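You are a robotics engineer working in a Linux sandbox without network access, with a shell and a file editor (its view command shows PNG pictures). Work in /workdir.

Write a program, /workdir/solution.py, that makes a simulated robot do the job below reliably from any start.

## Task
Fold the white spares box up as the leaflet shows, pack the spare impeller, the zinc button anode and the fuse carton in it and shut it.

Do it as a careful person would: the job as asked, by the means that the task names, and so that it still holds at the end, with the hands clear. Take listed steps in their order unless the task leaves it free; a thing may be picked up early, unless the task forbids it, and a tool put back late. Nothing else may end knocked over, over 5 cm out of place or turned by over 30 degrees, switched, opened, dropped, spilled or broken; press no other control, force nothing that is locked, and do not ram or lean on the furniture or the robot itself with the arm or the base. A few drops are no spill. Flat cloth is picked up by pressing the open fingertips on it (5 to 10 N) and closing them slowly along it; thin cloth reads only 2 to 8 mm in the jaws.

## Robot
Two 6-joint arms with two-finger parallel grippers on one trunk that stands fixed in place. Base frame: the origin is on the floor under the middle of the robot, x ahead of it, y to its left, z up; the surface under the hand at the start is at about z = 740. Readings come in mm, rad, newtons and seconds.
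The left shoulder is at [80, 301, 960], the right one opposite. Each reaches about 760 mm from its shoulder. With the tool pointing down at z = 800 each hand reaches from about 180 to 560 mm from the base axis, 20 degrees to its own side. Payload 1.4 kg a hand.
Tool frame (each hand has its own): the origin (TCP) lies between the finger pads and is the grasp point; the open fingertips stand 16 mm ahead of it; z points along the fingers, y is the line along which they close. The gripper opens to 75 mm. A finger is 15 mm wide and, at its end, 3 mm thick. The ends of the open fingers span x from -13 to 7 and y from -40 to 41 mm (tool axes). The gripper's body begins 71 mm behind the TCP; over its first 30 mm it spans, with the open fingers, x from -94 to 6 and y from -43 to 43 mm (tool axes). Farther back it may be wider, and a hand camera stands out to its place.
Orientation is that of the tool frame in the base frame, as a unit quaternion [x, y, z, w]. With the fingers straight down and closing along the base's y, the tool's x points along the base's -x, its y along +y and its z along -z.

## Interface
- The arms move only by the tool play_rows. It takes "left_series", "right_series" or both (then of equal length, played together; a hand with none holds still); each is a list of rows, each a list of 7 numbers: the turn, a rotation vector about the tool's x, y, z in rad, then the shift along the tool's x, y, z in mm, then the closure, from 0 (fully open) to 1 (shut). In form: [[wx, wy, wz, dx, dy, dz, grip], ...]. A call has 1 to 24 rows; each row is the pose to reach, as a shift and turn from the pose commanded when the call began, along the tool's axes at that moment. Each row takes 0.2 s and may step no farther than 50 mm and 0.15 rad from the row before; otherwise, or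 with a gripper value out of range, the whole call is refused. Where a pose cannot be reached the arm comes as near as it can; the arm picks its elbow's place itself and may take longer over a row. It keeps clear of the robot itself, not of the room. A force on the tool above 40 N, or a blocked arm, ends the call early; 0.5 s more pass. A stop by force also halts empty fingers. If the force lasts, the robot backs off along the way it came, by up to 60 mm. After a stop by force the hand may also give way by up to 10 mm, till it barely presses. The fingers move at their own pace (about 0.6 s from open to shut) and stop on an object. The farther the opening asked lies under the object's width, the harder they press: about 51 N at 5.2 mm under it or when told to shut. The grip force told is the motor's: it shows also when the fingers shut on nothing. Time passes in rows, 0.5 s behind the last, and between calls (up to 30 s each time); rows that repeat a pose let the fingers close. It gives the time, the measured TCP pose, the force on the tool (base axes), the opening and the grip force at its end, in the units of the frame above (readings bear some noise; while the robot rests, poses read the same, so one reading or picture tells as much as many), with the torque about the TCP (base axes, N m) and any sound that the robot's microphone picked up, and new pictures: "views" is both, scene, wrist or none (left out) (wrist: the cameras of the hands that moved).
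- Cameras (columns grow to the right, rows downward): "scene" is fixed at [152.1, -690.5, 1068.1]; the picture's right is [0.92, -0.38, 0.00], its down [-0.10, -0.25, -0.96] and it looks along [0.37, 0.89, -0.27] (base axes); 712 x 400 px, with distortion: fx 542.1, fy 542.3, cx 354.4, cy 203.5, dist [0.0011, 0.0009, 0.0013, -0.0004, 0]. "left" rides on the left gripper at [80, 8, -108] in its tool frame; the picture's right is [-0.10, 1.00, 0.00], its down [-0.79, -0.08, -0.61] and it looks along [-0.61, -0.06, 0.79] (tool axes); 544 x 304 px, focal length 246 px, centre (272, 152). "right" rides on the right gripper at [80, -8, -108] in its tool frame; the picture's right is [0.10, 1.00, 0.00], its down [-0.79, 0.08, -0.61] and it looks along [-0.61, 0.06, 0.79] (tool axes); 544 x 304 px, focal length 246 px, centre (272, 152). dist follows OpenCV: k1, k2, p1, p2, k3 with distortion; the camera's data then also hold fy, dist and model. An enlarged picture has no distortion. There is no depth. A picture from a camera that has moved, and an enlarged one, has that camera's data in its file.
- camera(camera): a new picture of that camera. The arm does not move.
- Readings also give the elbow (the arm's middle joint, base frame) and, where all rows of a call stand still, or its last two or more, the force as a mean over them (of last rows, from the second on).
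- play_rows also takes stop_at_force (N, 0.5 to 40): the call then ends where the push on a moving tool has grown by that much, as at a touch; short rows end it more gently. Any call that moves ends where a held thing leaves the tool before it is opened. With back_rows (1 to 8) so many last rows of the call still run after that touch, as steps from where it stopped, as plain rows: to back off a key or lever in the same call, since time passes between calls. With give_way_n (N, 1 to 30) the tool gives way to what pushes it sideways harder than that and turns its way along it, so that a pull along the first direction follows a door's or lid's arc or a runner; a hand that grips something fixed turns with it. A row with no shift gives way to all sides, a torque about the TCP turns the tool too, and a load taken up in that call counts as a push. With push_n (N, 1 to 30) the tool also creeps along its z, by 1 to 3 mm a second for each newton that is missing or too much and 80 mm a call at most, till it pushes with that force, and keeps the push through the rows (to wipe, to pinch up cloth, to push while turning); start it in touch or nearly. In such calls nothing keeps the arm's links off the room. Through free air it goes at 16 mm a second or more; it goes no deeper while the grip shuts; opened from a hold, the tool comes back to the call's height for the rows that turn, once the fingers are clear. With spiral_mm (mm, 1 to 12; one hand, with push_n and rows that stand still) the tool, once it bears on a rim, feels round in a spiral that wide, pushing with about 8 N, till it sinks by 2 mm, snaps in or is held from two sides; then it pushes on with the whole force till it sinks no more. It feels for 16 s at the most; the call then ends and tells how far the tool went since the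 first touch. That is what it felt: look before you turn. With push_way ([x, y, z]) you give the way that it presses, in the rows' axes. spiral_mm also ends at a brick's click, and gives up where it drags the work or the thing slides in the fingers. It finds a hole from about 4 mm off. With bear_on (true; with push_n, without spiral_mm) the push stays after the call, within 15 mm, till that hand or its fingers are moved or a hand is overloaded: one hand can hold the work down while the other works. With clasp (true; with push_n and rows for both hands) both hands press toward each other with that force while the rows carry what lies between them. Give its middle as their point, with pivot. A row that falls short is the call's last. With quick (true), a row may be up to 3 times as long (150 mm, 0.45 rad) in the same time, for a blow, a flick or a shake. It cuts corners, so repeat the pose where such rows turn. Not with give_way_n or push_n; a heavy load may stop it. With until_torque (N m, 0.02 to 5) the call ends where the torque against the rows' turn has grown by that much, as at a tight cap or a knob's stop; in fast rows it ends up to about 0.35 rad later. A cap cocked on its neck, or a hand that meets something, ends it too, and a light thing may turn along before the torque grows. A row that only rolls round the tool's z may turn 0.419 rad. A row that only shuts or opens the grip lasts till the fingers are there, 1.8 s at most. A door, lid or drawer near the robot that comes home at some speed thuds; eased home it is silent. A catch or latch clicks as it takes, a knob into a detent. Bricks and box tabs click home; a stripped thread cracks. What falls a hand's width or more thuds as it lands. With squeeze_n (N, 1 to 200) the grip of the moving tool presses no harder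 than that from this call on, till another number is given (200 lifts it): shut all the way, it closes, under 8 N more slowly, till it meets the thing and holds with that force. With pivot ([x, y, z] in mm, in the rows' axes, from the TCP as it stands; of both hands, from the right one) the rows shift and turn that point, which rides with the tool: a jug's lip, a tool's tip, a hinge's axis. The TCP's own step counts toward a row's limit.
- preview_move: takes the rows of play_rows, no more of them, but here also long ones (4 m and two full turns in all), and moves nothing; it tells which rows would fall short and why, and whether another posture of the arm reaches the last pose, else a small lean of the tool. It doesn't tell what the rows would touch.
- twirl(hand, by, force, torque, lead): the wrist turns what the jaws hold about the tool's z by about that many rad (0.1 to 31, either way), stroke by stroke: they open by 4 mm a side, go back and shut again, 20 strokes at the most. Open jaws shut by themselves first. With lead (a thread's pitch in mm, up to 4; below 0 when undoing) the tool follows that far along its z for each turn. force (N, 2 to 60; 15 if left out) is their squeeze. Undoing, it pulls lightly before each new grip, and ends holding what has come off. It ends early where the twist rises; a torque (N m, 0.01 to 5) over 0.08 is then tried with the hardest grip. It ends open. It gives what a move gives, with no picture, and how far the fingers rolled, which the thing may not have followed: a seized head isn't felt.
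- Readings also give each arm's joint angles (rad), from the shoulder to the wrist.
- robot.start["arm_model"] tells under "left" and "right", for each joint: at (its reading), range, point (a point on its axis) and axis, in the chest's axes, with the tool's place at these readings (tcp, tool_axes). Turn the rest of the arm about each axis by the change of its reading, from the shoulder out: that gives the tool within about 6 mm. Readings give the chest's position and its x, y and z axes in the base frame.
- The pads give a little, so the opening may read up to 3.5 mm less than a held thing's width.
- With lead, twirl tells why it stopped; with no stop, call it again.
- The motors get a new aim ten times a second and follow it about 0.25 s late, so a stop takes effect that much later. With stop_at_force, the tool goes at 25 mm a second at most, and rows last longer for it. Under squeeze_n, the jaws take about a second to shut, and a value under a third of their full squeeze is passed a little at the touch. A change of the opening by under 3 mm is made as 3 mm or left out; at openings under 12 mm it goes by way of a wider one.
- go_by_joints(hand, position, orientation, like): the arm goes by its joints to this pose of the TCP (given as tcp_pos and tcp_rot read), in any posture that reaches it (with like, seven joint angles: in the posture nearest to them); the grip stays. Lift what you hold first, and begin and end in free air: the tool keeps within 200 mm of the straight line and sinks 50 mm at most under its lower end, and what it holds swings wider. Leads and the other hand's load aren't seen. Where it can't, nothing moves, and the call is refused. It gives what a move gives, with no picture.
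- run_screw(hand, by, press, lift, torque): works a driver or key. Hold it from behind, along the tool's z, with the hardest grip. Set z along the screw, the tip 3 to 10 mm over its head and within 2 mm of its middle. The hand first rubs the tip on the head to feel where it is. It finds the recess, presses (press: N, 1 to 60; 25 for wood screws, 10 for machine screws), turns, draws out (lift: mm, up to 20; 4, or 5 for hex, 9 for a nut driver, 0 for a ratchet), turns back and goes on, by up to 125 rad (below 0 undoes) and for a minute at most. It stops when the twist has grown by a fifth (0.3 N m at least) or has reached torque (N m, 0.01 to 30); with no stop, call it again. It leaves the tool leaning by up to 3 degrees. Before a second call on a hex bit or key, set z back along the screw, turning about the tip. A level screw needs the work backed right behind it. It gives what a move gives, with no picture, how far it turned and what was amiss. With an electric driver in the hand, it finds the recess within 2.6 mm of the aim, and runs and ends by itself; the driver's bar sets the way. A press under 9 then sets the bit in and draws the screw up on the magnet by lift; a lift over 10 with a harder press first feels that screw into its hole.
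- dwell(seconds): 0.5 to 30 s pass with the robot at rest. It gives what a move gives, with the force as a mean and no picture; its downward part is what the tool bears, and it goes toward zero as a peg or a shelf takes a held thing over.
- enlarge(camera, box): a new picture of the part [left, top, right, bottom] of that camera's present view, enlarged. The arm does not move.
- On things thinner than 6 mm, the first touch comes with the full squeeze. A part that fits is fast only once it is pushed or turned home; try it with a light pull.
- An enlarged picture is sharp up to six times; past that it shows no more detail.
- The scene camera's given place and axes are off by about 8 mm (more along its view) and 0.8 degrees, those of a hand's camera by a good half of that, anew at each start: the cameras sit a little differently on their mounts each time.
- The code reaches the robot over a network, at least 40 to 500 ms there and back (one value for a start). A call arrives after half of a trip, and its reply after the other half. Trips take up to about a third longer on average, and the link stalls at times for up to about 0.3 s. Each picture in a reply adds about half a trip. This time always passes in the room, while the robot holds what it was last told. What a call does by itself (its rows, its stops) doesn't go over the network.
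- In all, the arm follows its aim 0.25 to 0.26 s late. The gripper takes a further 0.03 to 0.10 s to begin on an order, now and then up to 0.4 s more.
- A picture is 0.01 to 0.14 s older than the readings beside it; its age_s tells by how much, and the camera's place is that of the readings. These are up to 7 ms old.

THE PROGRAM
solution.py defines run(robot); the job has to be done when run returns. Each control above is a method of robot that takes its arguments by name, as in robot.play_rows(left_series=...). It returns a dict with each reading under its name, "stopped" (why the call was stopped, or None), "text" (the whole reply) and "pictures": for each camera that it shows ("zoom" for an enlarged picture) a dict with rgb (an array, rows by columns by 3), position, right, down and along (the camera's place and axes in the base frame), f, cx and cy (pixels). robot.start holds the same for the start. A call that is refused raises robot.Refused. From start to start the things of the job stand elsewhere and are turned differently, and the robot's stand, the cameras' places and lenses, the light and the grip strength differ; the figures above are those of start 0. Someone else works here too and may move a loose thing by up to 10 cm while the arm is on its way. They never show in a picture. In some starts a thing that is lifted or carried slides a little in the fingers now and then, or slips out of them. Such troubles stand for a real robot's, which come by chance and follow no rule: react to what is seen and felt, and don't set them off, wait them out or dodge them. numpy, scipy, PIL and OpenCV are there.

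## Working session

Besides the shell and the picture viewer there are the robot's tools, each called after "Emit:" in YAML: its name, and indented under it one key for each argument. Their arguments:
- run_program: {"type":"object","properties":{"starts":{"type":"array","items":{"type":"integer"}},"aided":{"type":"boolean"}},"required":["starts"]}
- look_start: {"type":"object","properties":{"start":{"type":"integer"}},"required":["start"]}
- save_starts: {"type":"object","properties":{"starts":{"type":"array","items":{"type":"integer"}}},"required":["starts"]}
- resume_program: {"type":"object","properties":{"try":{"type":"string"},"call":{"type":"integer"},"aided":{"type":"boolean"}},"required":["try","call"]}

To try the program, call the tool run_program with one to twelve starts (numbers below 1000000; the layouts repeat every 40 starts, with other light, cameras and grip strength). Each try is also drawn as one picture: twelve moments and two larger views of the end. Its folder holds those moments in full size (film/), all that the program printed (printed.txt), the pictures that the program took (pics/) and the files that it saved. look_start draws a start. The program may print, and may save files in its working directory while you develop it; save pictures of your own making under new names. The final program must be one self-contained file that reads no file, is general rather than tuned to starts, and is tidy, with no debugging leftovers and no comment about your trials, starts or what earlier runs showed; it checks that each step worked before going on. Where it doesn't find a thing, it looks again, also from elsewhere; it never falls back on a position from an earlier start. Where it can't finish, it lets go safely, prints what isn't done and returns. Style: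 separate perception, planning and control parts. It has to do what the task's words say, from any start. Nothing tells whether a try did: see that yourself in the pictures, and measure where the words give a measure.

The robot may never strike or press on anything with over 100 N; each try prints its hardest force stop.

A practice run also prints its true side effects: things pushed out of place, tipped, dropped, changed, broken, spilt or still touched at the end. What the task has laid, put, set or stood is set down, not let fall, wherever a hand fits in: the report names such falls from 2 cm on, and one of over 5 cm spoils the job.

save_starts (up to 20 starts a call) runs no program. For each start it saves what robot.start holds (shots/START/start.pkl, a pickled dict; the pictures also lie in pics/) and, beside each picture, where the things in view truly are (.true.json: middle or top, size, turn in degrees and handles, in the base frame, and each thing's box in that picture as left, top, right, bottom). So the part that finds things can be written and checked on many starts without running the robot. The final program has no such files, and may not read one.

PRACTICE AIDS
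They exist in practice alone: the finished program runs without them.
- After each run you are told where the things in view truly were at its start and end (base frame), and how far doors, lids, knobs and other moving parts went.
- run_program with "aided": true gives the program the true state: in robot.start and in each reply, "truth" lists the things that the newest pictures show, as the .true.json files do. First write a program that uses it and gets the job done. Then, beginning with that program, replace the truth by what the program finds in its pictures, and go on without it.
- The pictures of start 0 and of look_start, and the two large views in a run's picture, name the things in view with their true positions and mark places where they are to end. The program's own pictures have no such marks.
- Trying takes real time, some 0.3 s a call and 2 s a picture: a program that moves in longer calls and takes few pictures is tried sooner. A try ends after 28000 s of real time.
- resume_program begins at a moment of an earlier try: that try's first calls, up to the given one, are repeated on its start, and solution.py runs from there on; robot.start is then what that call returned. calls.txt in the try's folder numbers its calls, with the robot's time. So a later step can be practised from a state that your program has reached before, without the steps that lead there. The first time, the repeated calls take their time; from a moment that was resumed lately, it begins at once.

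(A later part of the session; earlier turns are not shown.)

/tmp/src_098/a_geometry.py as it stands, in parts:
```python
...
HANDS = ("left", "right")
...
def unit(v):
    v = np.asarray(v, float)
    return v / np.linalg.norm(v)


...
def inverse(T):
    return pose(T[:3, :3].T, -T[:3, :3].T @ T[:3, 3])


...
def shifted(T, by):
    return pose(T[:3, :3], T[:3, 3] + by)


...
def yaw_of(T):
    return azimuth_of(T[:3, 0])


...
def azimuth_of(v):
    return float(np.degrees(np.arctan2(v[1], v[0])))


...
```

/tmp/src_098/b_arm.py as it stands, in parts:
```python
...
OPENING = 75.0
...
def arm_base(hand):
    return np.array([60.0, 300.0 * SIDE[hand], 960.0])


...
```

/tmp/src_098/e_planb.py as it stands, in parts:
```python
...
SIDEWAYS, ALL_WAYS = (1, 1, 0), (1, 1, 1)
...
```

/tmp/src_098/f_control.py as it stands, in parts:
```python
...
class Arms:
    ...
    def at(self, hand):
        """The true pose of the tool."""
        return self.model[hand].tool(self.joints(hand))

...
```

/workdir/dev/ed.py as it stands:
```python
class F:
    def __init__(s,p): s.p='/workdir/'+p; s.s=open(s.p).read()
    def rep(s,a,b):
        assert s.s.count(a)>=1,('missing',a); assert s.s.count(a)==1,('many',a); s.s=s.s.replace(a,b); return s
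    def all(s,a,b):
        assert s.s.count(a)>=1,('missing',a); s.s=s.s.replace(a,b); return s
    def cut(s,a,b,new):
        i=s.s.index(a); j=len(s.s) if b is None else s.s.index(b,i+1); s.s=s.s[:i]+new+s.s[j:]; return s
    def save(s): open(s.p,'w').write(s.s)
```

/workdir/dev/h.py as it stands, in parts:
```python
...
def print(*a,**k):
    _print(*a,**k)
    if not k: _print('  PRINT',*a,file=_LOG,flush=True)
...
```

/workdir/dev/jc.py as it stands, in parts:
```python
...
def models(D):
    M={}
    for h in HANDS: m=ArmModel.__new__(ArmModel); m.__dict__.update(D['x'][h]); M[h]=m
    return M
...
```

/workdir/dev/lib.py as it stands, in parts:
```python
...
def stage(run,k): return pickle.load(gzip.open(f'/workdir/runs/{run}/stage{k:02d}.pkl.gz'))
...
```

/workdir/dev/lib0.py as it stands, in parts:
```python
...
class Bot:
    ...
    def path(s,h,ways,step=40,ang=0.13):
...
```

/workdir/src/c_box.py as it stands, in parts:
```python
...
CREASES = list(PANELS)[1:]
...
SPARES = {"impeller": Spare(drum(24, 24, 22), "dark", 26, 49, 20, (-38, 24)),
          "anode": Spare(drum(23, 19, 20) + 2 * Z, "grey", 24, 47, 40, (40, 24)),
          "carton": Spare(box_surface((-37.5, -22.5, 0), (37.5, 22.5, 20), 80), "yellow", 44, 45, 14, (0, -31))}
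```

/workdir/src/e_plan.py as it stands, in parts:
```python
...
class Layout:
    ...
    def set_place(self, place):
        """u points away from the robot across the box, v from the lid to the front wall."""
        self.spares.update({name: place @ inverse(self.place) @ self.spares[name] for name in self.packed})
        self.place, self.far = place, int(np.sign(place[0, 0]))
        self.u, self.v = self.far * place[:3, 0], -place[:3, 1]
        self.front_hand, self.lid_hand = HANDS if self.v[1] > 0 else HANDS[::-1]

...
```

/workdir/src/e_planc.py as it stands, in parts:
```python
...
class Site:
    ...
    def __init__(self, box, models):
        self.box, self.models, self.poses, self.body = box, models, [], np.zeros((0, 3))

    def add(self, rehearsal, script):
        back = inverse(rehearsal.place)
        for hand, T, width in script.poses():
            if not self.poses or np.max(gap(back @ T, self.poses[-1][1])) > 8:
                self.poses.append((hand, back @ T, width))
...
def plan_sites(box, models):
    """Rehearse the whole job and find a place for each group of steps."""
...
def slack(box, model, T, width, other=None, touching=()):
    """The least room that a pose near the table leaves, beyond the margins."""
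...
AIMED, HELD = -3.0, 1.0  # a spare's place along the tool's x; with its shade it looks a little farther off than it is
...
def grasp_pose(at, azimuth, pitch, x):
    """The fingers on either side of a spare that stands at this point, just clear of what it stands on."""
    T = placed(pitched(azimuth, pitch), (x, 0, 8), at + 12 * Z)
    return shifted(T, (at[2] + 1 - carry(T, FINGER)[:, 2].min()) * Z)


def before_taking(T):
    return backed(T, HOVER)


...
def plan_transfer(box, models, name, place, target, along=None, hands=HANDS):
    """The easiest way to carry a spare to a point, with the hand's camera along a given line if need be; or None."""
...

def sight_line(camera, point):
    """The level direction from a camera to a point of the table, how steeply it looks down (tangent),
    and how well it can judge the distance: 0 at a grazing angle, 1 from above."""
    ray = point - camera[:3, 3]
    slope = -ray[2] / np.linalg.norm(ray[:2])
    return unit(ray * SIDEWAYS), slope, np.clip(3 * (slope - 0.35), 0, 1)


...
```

```bash
cd /workdir && cat src/e_planb.py | sed -n 75,400p
```

```text
    out, v, width, top = sign * box.place[:3, 0], box.v, 40.0, 140.0
    inward = -20 if sign == box.far else 20
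    first = box.tilt(-box.u, inward, 8)
    pad = (6 * np.sign(-first[2, 0]), width / 2 * np.sign(first[:, 1] @ v), 16)

    def at_edge(r, angle, lean):
        hinge = carry(box.place, (sign * 124, -EAR_HINGE, 0))
        return placed(box.tilt(-box.u, inward, lean), pad, hinge + r * (cosd(angle) * v + sind(angle) * Z))

    def held(angle, bend, torque=0.0, least=-13.0):
        prefer = unit(-Z + np.tan(np.radians(np.interp(angle, [0, 90], [20, 12]))) * out - 0.3 * v)
        normal = box.panel(ear, **{side: angle, ear: max(bend, least)})[:3, 2]
        z = unit(prefer - normal * (prefer @ normal))
        point = carry(box.panel(ear, **{side: angle, ear: bend}), (sign * 128, -119, CARD / 2))
        arm = point - carry(box.place, (sign * HALF_X, 0, CARD / 2))
        arm -= v * (arm @ v)
        force = torque * turn(sign * v, -10) @ np.cross(sign * v, arm) / (arm @ arm)
        return Aim(placed(axes(z, box.far * np.cross(normal, z)), (0, 0, 6), point), force)

    script, start = Script(box.front_hand, {side: 77.0, ear: 0.0}, {ear: 35.0}), at_edge(EAR + 9, 0, 8)
    begin, bent = box.angles[side], box.angles[ear]
    if bent > BENT_EAR:
        T = held(begin, bent, least=50).T
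        script.reach(backed(T, 35), closure(width))
        script.pinch(held(begin, 60).T, 20, [T])
    else:
        script.reach(shifted(start, 10 * Z), closure(width))
        script.move([shifted(start, 3 * Z), Aim(start, -2 * Z), Aim(at_edge(EAR, 0, 8), -2 * Z - v),
                     Aim(at_edge(EAR - 2, 0, 8), -2 * Z - force * v)], 5)
        script.move([Aim(at_edge(EAR - 3, k, 8 - k / 2), -force * (cosd(k) * v + sind(k) * Z)
                         + min(0.05 * k, 1) * (cosd(k) * Z - sind(k) * v)) for k in range(4, 33, 4)], 4)
        script.move([at_edge(EAR, 32, -8), at_edge(EAR + 14, 28, 0), at_edge(EAR + 14, 10, 25)], 8)
        script.move([shifted(at_edge(r, 0, 30), 1.5 * Z) for r in (EAR + 12, EAR - 5)]
                    + [at_edge(r, k, 30) for r, k in ((52, 5), (50, 15), (47, 28), (43, 45), (40, 60))], 5)
        script.pinch(held(0, 60).T, 20)
    script.move([held(k, 60, np.interp(k, [0, 20, 50], [0, 260, 380])) for k in range(10, 81, 10) if k > min(begin, 75)], 8, reads=ONE_PLY)
    script.move([held(85, k, 130) for k in (45, 30, 15, 0, -5)], 8)
    script.move([held(k, np.interp(k, [110, 155], [-3, -25]), 180) for k in np.linspace(95, top, 5)], 8, reads=ONE_PLY, hold=HOLD_TIME)
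    T = held(87, 0).T
    script.move([held(k, np.interp(k, [110, 155], [0, -25])) for k in (128, 115, 100)] + [T, Aim(T, grip=closure(26)), T, backed(T, 45)], 12)
    return script


def press_side(box, sign, top=153.0):
    """Bend a raised side far inward with a fingertip, so that it stays upright when let go."""
    side, out, rot = "side" + ends(sign), sign * box.place[:3, 0], box.tilt(box.v, 0, 25)

    def pressing(angle, torque=0.0, radius=42.0):
        beyond = (WALL if angle < 90 else radius) * cosd(angle) + 4.5 * sind(angle)
        point = box.spot(0, 40, CARD / 2 + radius * sind(angle) - CARD / 2 * cosd(angle)) + (HALF_X + beyond) * out
        inward = cosd(max(angle, 90)) * Z - sind(max(angle, 90)) * out
        return Aim(placed(rot, (6, 0, 16), point), torque / radius * unit(inward - 0.2 * Z * (angle > 115)))

    script, begin = Script(box.front_hand, {side: 88.0, "front ear" + ends(sign): -12.0, "back ear" + ends(sign): -12.0}), box.angles[side]
    script.reach(shifted(pressing(begin).T, 14 * out), SHUT)
    script.move([pressing(k, np.interp(k, [begin, 130, 136, 148], [0, 190, 220, 380])) for k in np.linspace(begin, top, 11)], 8, hold=HOLD_TIME)
    script.move([pressing(k) for k in np.linspace(top - 8, 85, 5)] + [shifted(pressing(85).T, 10 * out + k * Z) for k in (0, 30)], 10)
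    return script


def fold_ear(box, end, sign, width=34.0, top=146.0):
    """Take an ear of a standing side from above and roll it in."""
    side, ear, along = "side" + ends(sign), f"{end} ear{ends(sign)}", -1 if end == "front" else 1

    def held(angle):
        P = box.panel(ear, **{side: 89, ear: max(angle, 0 if sign == box.far else 25)})
        point = carry(box.panel(ear, **{side: 89, ear: angle}), (sign * 140, along * (EAR_HINGE + 43), CARD / 2))
        return placed(axes(-sign * P[:3, 0], P[:3, 1] * along * sign * box.far) @ turn(Y, -10 * (sign == box.far)), (0, 0, 6), point)

    script, begin, rest = Script(box.front_hand if end == "front" else box.lid_hand, {ear: KEEP * top}), box.angles[ear], KEEP * top
    script.reach(backed(held(begin), 35), closure(width))
    script.pinch(held(max(begin, 30)), 25, [held(begin)])
    script.move([held(k) for k in np.linspace(max(begin, 30), top, 12)[1:]], 10, reads=ONE_PLY, hold=HOLD_TIME)
    T = held(rest)
    script.move([held(k) for k in np.linspace(top, rest, 6)[1:]] + [Aim(T, grip=closure(20)), T, backed(T, 40)], 10)
    return script


def on_arc(box, end, radius, angle, lean, width=40.0, outer=True):
    """The pose with the outer or inner fingertip on an arc about the front (1) or back (-1) wall's crease."""
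    rot = box.tilt(-box.u, 0, lean * end)
    tip = (0, (width / 2 if outer else -width / 2 - 3) * np.sign(rot[:, 1] @ box.v) * end, 16)
    return placed(rot, tip, box.spot(0, end * (HALF_Y + radius * cosd(angle)), radius * sind(angle)))


def raise_front(box, force=4.0):
    """Lifted once by a pad's friction, the flat front end stays a little off the table; slip that finger under it and crease the wall."""
    def pad(radius, angle, lean, inward=0.0, down=0.0):
        return Aim(on_arc(box, 1, radius, angle, lean), -inward * box.v - down * Z)

    length = WALL + WALL_TOP + INNER
    script, start = Script(box.front_hand, {"front": 38.0}), pad(length + 9, 0, 8).T
    lift = [pad(length + beyond, 0, 8, *push) for beyond, *push in ((9, 0, 2), (0, 1, 2), (-2, force, 2))]
    lift += [pad(length - 3, k, 8, force) for k in (0, 2.5, 5, 7.5, 7.5)]
    script.reach(shifted(start, 10 * Z), closure(40))
    script.move([shifted(start, 3 * Z)] + lift, 5)
    script.move([pad(length - 3, 7.5, 8, 1), pad(length + 4, 4, 8), pad(length + 9, 4, 8)], 5)
    script.move(lift, 5)
    script.move([pad(length - 3, 7.5, lean, 6) for lean in (15, 22, 29, 29, 36, 36)] + [pad(100, 11, 38, 3.5)], 5)
    script.move([pad(*k) for k in ((96, 25, 36, 3), (96, 35, 28, 2.5), (96, 45, 22, 2), (95, 55, 20, 2), (92, 65, 20, 2), (92, 86, 20, 2))], 6)
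    script.move([pad(95, k, 20) for k in (75, 60, 45)] + [shifted(pad(95, 42, 20).T, 50 * Z)], 10)
    return script


def astride(box, inner, outer, z, lean=0.0, down=0.0, inward=0.0):
    """The fingers astride the front wall, with their pads at these places along v."""
    rot = box.tilt(-box.u, 0, lean)
    tip = (0, (inner - outer) / 2 * np.sign(rot[:, 1] @ box.v), 16)
    return Aim(placed(rot, tip, box.spot(0, inner, z)), -down * Z - inward * box.v, closure(outer - inner))


def roll_over(box):
    """Stand the front wall up, and with the inner finger roll the wall top and the inner wall over, into the box."""
    def behind(angle, width=OPENING, lean=45, down=0.0):
        return Aim(on_arc(box, 1, 46, angle, lean, width), -down * Z - 2 * box.v, closure(width))

    script = Script(box.front_hand, {"front": 89.0, "top": 96.0, "inner": 62.0})
    begin, rolled = box.angles["front"], box.angles["top"] + box.angles["inner"]
    if begin > 80 and rolled > 160:
        script.reach(astride(box, 40, 86, 10).T, closure(46), 65)
        return script
    if rolled < 45:
        rise = [on_arc(box, 1, r, k, 25, 60, False) for r, k in ((150, begin + 4), (130, begin - 11), (100, begin - 5), (100, 55), (102, 75))]
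        script.reach(rise[0], closure(60))
        script.move(rise[1:] + [astride(box, 72, 132, 102, 25, 0, 2)], 10, squeeze=40)
        parts = [((55, 115, 97, 20, 2, 2.5), (42, 102, 86, 15, 4, 2), (34, 94, 73, 10, 5.5, 1), (31, 88, 63, 5, 6), (31, 86, 55, 5, 7)),
                 ((31, 84, 48, 5, 8), (33, 82, 40, 5, 8), (37, 80, 32, 5, 6)), ((40, 79, 22, 3, 4), (42, 79, 10, 0, 1), (50, 79, 10))]
    else:  # creases that have been rolled before give way more easily
        script.reach(behind(max(begin - 12, 6)).T, OPEN, 45)
        script.move([behind(k) for k in np.linspace(begin, 87, 5)], 8, squeeze=40)
        script.move([behind(87, *k) for k in ((62, 45, 0), (52, 35, 0), (44, 25, 1), (40, 15, 2)) for _ in range(2)], 5)
        parts = [((41, 82, 50, 5, 3), (42, 81, 42, 5, 4), (44, 80, 34, 5, 5)), ((47, 79, 26, 3, 5), (50, 79, 18, 0, 3), (52, 79, 10))]
    for part in parts:
        script.move([astride(box, *k) for k in part for _ in range(2)], 5, reads=ROLLED_WALL if part is parts[-1] else None)
    return script


def squeeze_wall(box):
    """Squeeze the double wall at its foot, so that the inner wall's tabs come over their slots."""
    script, T = Script(box.front_hand, {"front": 90.0, "top": 76.0, "inner": 104.0}), astride(box, 66, 78, 9).T
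    script.move([Aim(T, grip=closure(26))] * 3 + [Aim(T, -2 * Z)] * 2 + [Aim(T, grip=SHUT)] * 6, squeeze=200, hold=4)
    return script


def rub_wall_down(box, force):
    """Lightly shut fingers slide down the double wall and draw the tabs into their slots."""
    script, (high, middle, low) = Script(box.front_hand), (astride(box, 66, 78, z).T for z in (18, 11, 7))
    script.move([Aim(middle, grip=closure(26))] * 4 + [high] * 2 + [Aim(high, grip=SHUT)] * 8, squeeze=12)
    script.move([Aim(middle, -force / 2 * Z)] + [Aim(low, -force * Z)] * 4 + [middle], 4)
    return script


def leave_wall(box):
    script, T = Script(box.front_hand), astride(box, 66, 78, 11).T
    script.move([Aim(T, grip=closure(26))] * 4 + [shifted(T, 65 * Z)], 12)
    return script


def press_wall_top(box):
    script = Script(box.front_hand, {"front": 90.0, "top": 90.0, "inner": 89.0})
    T = placed(box.tilt(box.v), TIP, box.spot(0, 70, 57))
    script.reach(shifted(T, 10 * Z), SHUT)
    script.move([Aim(T, -f * Z) for f in (3, 8, 14, 20, 26) for _ in range(2)], 5, hold=3)
    script.move([T, shifted(T, 40 * Z)], 10)
    return script


def front_grip(box, tipped=0.0):
    """The pose that has the front wall between the pads, with the tray tipped forward by so much."""
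    T = placed(box.tilt(-box.u), TIP, box.spot(0, 73.2, 22))
    return about(box.spot(0, 78, 0), turn(np.cross(Z, box.v), tipped)) @ T


def hold_front(box):
    script, T = Script(box.front_hand), front_grip(box)
    script.reach(T, closure(32), 55)
    script.move([Aim(T, grip=SHUT), T, T, T, Aim(T, -8 * Z)], squeeze=200, reads=DOUBLE_WALL)
    return script


def raise_lid(box):
    """Tip the tray so that a finger gets under the lid's end, take hold of it and crease the back wall."""
    def held(back, lid):
        P = box.panel("lid", back=back, lid=lid)
        return placed(axes(-P[:3, 1], -box.u), TIP, carry(P, (0, HALF_Y + WALL + LID - 18, CARD / 2)))

    def under(radius, angle):
        return on_arc(box, -1, radius, angle, 45, 70)

    script = Script(box.lid_hand, {"back": 39.0, "lid": 5.0, "flap": -4.0})
    script.reach(under(285, 3), closure(70))
    script.move([], 5, [Aim(front_grip(box, k), -4 * Z) for k in (3, 6)])
    script.move([under(260, 2.5), under(222, 3)], 10)
    script.move([], 5, [Aim(front_grip(box, k), -8 * Z) for k in (3, -1)])
    script.move([under(*k) for k in ((220, 10), (216, 20), (210, 30), (205, 38), (178, 39))], 12)
    script.pinch(held(33, 12), 200)
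    script.move([held(k, np.interp(k, [33, 60], [12, 0])) for k in np.linspace(40, 94, 9)], 12, reads=ONE_PLY, hold=HOLD_TIME)
    T = held(41, 20)
    script.move([held(*k) for k in ((80, 8), (70, 22), (58, 38), (50, 52), (48, 52), (44, 35))]
                + [T, Aim(T, grip=closure(30)), T, backed(T, 85)], 20)
    return script


def fold_wing(box, sign, top=152.0):
    wing, rest = "wing" + ends(sign), 0.59 * top
    slant, least = (5, 0) if sign == box.far else (15, 22)

    def held(angle):
        P = box.panel(wing, **{wing: max(angle, least)})
        rot = axes(-cosd(slant) * P[:3, 1] - sind(slant) * sign * P[:3, 0], -sign * P[:3, 0])
        return placed(rot, (0, 0, 6), carry(box.panel(wing, **{wing: angle}), (sign * (WING_HINGE + 36), 241, CARD / 2)))

    script, begin = Script(box.lid_hand, {wing: rest}), box.angles[wing]
    script.reach(backed(held(begin), 25), closure(34), 15)
    script.pinch(held(max(begin, least)), 200, [held(begin)])
    script.move([held(k) for k in np.linspace(max(begin, least), top, 13)[1:]], 10, reads=ONE_PLY, hold=HOLD_TIME)
    T = held(rest)
    script.move([held(k) for k in np.linspace(top, rest, 6)[1:]] + [Aim(T, grip=closure(22)), T, backed(T, 45)], 10)
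    return script


def fold_flap(box, top=125.0, slant=22.0):
    """Roll the flap over; the lid is lowered meanwhile to keep the wrist within its range."""
    back, lid, begin, rest = box.angles["back"], box.angles["lid"], box.angles["flap"], 0.59 * top

    def held(angle, rise=None):
        rise = np.interp(angle, [0, 40, 80, 100, 115, 130], [1, 0.96, 0.8, 0.64, 0.5, 0.4]) if rise is None else rise
        P = box.panel("flap", back=back * rise, lid=lid * rise, flap=angle)
        rot = axes(-cosd(slant) * P[:3, 1] + sind(slant) * box.u, -box.u)
        return placed(rot, (0, 0, 6), carry(P, (0, HALF_Y + WALL + LID + 26, CARD / 2)))

    script, T = Script(box.lid_hand, {"flap": rest, "back": 24.0, "lid": 15.0}), held(begin, 1)
    script.reach(backed(T, 25), closure(34), 15)
    script.pinch(T, 200, [T])
    script.move([held(k) for k in np.linspace(begin, top, 13)[1:]], 10, reads=ONE_PLY, hold=HOLD_TIME)
    T = held(rest, 0.9)
    script.move([held(k) for k in np.linspace(top, rest, 6)[1:-1]] + [T, Aim(T, grip=closure(26)), T, backed(T, 45)], 10)
    return script


def on_lid(box, back, lid, s, force=0.0, ahead=0.0, off=0.0, width=OPENING):
    """The front one of the fingertips on the outside of the lid, so far from its crease."""
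    P, rot = box.panel("lid", back=back, lid=lid), box.tilt(-box.u, 0, -min(48, 190 - back - lid))
    tip = (0, (width / 2 + 1.5) * np.sign(rot[:, 1] @ box.v), 16)
    return Aim(placed(rot, tip, carry(P, (0, HALF_Y + WALL + s, -off))), force * P[:3, 2] + ahead * box.v, closure(width))


def from_front(box, point, lean=32.0):
    """The pose with the back of the shut fingertips at this point, from the front."""
    rot = box.tilt(-box.u, 0, lean)
    return placed(rot, (0, -3 * np.sign(rot[:, 1] @ box.v), 16), point)


def on_flap(box, lid, flap, r, force=0.0, off=0.0):
    """Shut fingertips on the outside of the flap, so far from its crease."""
    P = box.panel("flap", back=90, lid=lid, flap=flap)
    return Aim(from_front(box, carry(P, (0, HALF_Y + WALL + LID + r, -off))), force * P[:3, 2], SHUT)


def stop_in_front(box):
    """Fingertips on the table before the front wall keep the box from sliding."""
    script, T = Script(box.front_hand), from_front(box, box.spot(0, 81, 4), 40)
    script.reach(shifted(T, 10 * box.v + 8 * Z), SHUT)
    script.move([shifted(T, 2 * Z), Aim(T, -6 * Z)], 4)
    return script


def crease_lid(box):
    """Shut fingertips bring the lid over and keep it there for a while, so that it stands upright afterwards."""
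    def pushing(back, lid, force=0.0, off=0.0):
        return on_lid(box, back, lid, 122, force, off=off, width=0)

    script, begin = Script(box.lid_hand, {"back": 50.0, "lid": 36.0}), np.array([box.angles["back"], box.angles["lid"]])
    upright = np.array([90, max(begin[1] + 4, 20)])
    script.reach(pushing(*begin, off=14).T, SHUT)
    script.move([pushing(*k) for k in np.linspace((*begin, 0), (*upright, 1.5), 6)[1:]], 10)
    script.move([pushing(*k) for k in np.linspace((*upright, 1.5), (90, 68, 2.5), 6)[1:]], 8, hold=HOLD_TIME)
    script.move([pushing(*k) for k in ((88, 52, 1), (70, 44), (50, 36), (50, 36, 0, 16))] + [backed(on_lid(box, 50, 36, 62, off=16).T, 25)], 12)
    return script


def over_hinge(box, lid, force, ahead=0.0):
    """The open fingers astride the lid's crease: one presses the lid, the other holds the back wall; ahead is their push together."""
    s = (OPENING + 1.5) * cosd(100 - lid) / cosd(90 - lid) - 1.5
    return on_lid(box, 90, lid, s, force, max(0.0, ahead - force * cosd(lid)))


def straddle_lid(box):
    script, begin = Script(box.lid_hand, {"back": 90.0, "lid": 62.0}), (box.angles["back"], box.angles["lid"])
    script.reach(on_lid(box, *begin, 62, off=16).T, OPEN)
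    script.move([on_lid(box, *k) for k in np.linspace((*begin, 62, 0, 0), (90, 52, 62, 1.5, 1), 6)], 6)
    script.move([over_hinge(box, 57, 1.8, 2), over_hinge(box, 62, 2.2, 2)], 5)
    return script


def leave_stop(box):
    script, T = Script(box.front_hand), from_front(box, box.spot(0, 81, 4), 40)
    script.move([T, shifted(T, 25 * box.v + 15 * Z), shifted(on_flap(box, 62, 66, 32, off=10).T, 15 * box.v)], 10)
    return script


def tuck_flap(box, more=0.0):
    """One hand bends the flap in, while the other lowers the lid till the flap is behind the inner wall."""
    script = Script(box.front_hand, {"back": 90.0, "lid": 79.0, "flap": 100.0})
    script.move([on_flap(box, 62, 76, 30, off=6)], 6, [over_hinge(box, 62, 2.2, 2)], insist=ALL_WAYS)
    for lid, flap, r, on_the_flap, on_the_lid, insist in (
            (62, 88, 30, 1.5, 1.5, None), (62, 102, 30, 2.5, 2.1, None), (62, 116, 30, 3.3, 3.6, ALL_WAYS), (67, 116, 30, 3.3, 4.2, ALL_WAYS),
            (73, 114, 30, 3.3, 4.8, None), (79, 109, 26, 3.3, 5.2, None)):
        force = on_the_flap + more * (flap > 105)
        script.move([on_flap(box, lid, flap, r, force)] * 2, 4, [over_hinge(box, lid, on_the_lid, max(2, force))], insist=insist)
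    return script


def press_lid(box, force):
    """Shut fingertips on the front of the level lid."""
    return Aim(placed(box.tilt(-box.u, 0, 25), TIP, box.spot(0, 48, WALL + CARD)), -force * Z, SHUT)


def onto_lid(box):
    """The hand that has tucked the flap in comes up onto the lid."""
    script, T = Script(box.front_hand, {"back": 89.0, "lid": 86.0, "flap": 90.0}), on_flap(box, 79, 100, 22).T
    out = shifted(backed(T, 15), 8 * box.v)
    script.move([T, out, shifted(out, 25 * Z), shifted(press_lid(box, 0).T, 30 * Z), shifted(press_lid(box, 0).T, 10 * Z)], 6,
                [over_hinge(box, k, 5, 2) for k in (80, 83, 85)])
    return script
```

```bash
cd /workdir && cat > /tmp/s12.py <<'E'
import sys; sys.path.insert(0,'/workdir/dev')
from lib import *
import copy,time
seen={}
for d in sorted(glob.glob('/workdir/runs/*_start*'),reverse=True):
    run=os.path.basename(d); L=int(run.split('start')[1])%40
    if L in seen or not os.path.exists(d+'/stage00.pkl.gz') or int(run[:3])<88: continue
    seen[L]=run
print(len(seen),sorted(set(range(40))-set(seen)))
OPEN_BOX={n:0.0 for n in CREASES}
j,c,t=stage('100_start354',17); print({k:round(v) for k,v in j.angles.items()}); OPEN_BOX=dict(j.angles)
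for L in sorted(seen):
    if L%2!=int(sys.argv[1]): continue
    try: j,c,t=stage(seen[L],0)
    except Exception as e: print(L,e); continue
    j.set_place(j.sites['shut'].place); j.angles=dict(OPEN_BOX); s=f"{L:2d} {seen[L]}"
    for n in SPARES:
        place=j.spares.pop(n); at=place[:3,3]; best=-99
        for hand in HANDS:
            azs=[yaw_of(place)+f+a for f in (0,180) for a in (0,12,-12,24,-24)] if n=='carton' else [azimuth_of(arm_base(hand)-at)+a for a in (0,25,-25,50,-50,75,-75,100,-100)]
            for pitch in (0,10,20,30,41,50,-12,-20,-28,-34,-40):
                if best>24: break
                for az in azs:
                    T=grasp_pose(at,az,pitch,AIMED); best=max(best,min(slack(j,j.models[hand],A,OPENING,touching=['floor']) for A in (T,before_taking(T))))
        j.spares[n]=place; s+=f"  {n[:3]} ({at[0]:.0f},{at[1]:.0f}) {best:.0f}"
    print(s,flush=True)
E
(python3 /tmp/s12.py 0 > /tmp/o0.txt 2>&1 &) ; python3 /tmp/s12.py 1 > /tmp/o1.txt 2>&1; sleep 10; cat /tmp/o0.txt; tail -n +3 /tmp/o1.txt
```

```text
40 []
{'front': 90, 'top': 90, 'inner': 90, 'back': 26, 'lid': 12, 'flap': 72, 'side+': 90, 'front ear+': 90, 'back ear+': 88, 'wing+': 87, 'side-': 90, 'front ear-': 90, 'back ear-': 87, 'wing-': 90}
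 0 097_start240  imp (286,554) 91  ano (565,516) 45  car (626,-165) 28
 2 097_start242  imp (512,460) 62  ano (378,530) 92  car (379,-325) 70
 4 097_start244  imp (448,414) 66  ano (598,429) 44  car (340,-313) 55
 6 097_start246  imp (265,426) 34  ano (521,271) 62  car (261,-346) 27
 8 100_start328  imp (501,409) 79  ano (505,278) 48  car (576,-468) 65
10 097_start250  imp (294,330) 41  ano (407,276) 41  car (370,-420) 95
12 100_start332  imp (370,318) 29  ano (460,359) 59  car (530,-411) 70
14 100_start334  imp (250,466) 26  ano (432,542) 49  car (348,-256) 28
16 092_start216  imp (317,524) 94  ano (302,390) 53  car (309,-164) -2
18 100_start338  imp (541,427) 51  ano (340,400) 91  car (296,-296) 36
20 100_start340  imp (490,548) 67  ano (222,422) 31  car (427,-266) 69
22 092_start222  imp (374,268) 43  ano (570,288) 37  car (456,-414) 80
24 097_start264  imp (536,577) 57  ano (674,448) 58  car (599,-88) -3
26 097_start266  imp (638,432) 36  ano (404,432) 94  car (340,-156) 28
28 098_start308  imp (334,294) 25  ano (246,304) 7  car (300,-370) 51
30 098_start310  imp (555,377) 45  ano (314,284) 62  car (578,-367) 30
32 098_start312  imp (332,430) 82  ano (536,167) 7  car (396,-447) 89
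34 100_start354  imp (510,464) 63  ano (546,370) 61  car (602,-127) 1
36 098_start316  imp (574,390) 35  ano (357,326) 73  car (580,-261) 43
38 100_start358  imp (329,463) 85  ano (544,497) 71  car (463,-335) 80
 1 097_start241  imp (664,290) 24  ano (440,442) 89  car (304,-288) 37
 3 100_start323  imp (494,468) 76  ano (648,281) 60  car (576,-332) 41
 5 097_start245  imp (370,404) 64  ano (506,378) 60  car (556,-299) 66
 7 100_start327  imp (234,456) 37  ano (416,381) 64  car (280,-282) 26
 9 100_start329  imp (459,509) 59  ano (362,546) 59  car (442,-246) 4
11 098_start291  imp (518,430) 51  ano (406,358) 54  car (383,-405) 95
13 098_start293  imp (537,411) 31  ano (628,381) 35  car (465,-267) 55
15 100_start335  imp (248,412) 33  ano (444,290) 72  car (348,-370) 95
17 092_start217  imp (538,396) 70  ano (320,341) 70  car (425,-374) 91
19 097_start259  imp (652,342) 48  ano (342,360) 81  car (330,-302) 44
21 092_start221  imp (643,422) 52  ano (415,496) 89  car (624,-342) 29
23 097_start263  imp (526,358) 72  ano (722,236) 12  car (510,-398) 77
25 098_start305  imp (318,478) 58  ano (462,500) 72  car (410,-235) 34
27 098_start307  imp (528,412) 25  ano (430,403) 25  car (309,-254) 27
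29 100_start349  imp (302,38) 4  ano (563,-14) 6  car (56,-461) 6
31 098_start311  imp (289,477) 45  ano (374,412) 68  car (384,-240) 40
33 092_start233  imp (344,498) 96  ano (668,463) 59  car (399,-372) 92
35 098_start315  imp (308,359) 43  ano (402,288) 39  car (414,-429) 88
37 098_start317  imp (620,332) 24  ano (620,232) 25  car (448,-359) 86
39 092_start239  imp (294,332) 44  ano (294,214) 24  car (412,-382) 90
```

```bash
cd /workdir && cp -r src /tmp/src_100 && python3 - <<'E'
import sys; sys.path.insert(0,'dev')
from ed import F
F('src/e_planc.py').rep('''        self.box, self.models, self.poses, self.body = box, models, [], np.zeros((0, 3))

    def add(self, rehearsal, script):
        back = inverse(rehearsal.place)
''','''        self.box, self.models, self.poses, self.body = box, models, [], np.zeros((0, 3))
        self.first_angles = None

    def add(self, rehearsal, script):
        self.first_angles, back = self.first_angles or dict(rehearsal.angles), inverse(rehearsal.place)
''').rep('''def sight_line(camera, point):''','''def screened(site, name, place, box_place=None):
    """Whether the box, shaped as it comes to a site and lying there or in another place, would keep the hands from a spare."""
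    future, at = copy.copy(site.box), site.place if box_place is None else box_place
    future.angles, future.spares, future.packed = site.first_angles, {}, set()
    future.set_place(shifted(at, 15 * unit((place - at)[:3, 3] * SIDEWAYS)))
    return plan_transfer(future, site.models, name, place, place[:3, 3]) is None


def sight_line(camera, point):''').save()
E
cat > /tmp/s13.py <<'E'
import sys; sys.path.insert(0,'/workdir/dev')
from lib import *
import time
for run in ('100_start354','092_start216','097_start264','100_start329','098_start308','098_start312','100_start349'):
    j,c,t=stage(run,0); j.sites=plan_sites(j,j.models); s=j.sites['shut']
    t0=time.time(); print(run,{n:screened(s,n,p) for n,p in j.spares.items()},round(time.time()-t0,1))
    for n,p in j.spares.items():
        if screened(s,n,p): print('   ',n,{k:screened(s,n,p,o.place) for k,o in j.sites.items()})
print({k:round(v) for k,v in s.first_angles.items()})
E
python3 /tmp/s13.py
```

```text
100_start354 {'carton': True, 'impeller': False, 'anode': False} 0.9
    carton {'tray': False, 'lid': False, 'wing+': False, 'wing-': False, 'flap': True, 'shut': True}
092_start216 {'carton': True, 'impeller': False, 'anode': False} 1.5
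    carton {'tray': True, 'lid': False, 'wing-': False, 'wing+': False, 'flap': True, 'shut': True}
097_start264 {'carton': True, 'impeller': False, 'anode': False} 0.3
    carton {'tray': False, 'lid': False, 'wing+': True, 'wing-': True, 'flap': True, 'shut': True}
100_start329 {'carton': True, 'impeller': False, 'anode': False} 1.1
    carton {'tray': False, 'lid': False, 'wing-': False, 'wing+': False, 'flap': False, 'shut': True}
098_start308 {'carton': False, 'impeller': False, 'anode': False} 1.5
098_start312 {'carton': False, 'impeller': False, 'anode': False} 1.3
100_start349 {'impeller': False, 'carton': True, 'anode': False} 1.0
    carton {'tray': True, 'lid': True, 'wing-': True, 'wing+': True, 'flap': True, 'shut': True}
{'front': 90, 'top': 90, 'inner': 89, 'back': 24, 'lid': 15, 'flap': 74, 'side+': 88, 'front ear+': 88, 'back ear+': 88, 'wing+': 90, 'side-': 88, 'front ear-': 88, 'back ear-': 88, 'wing-': 90}
```

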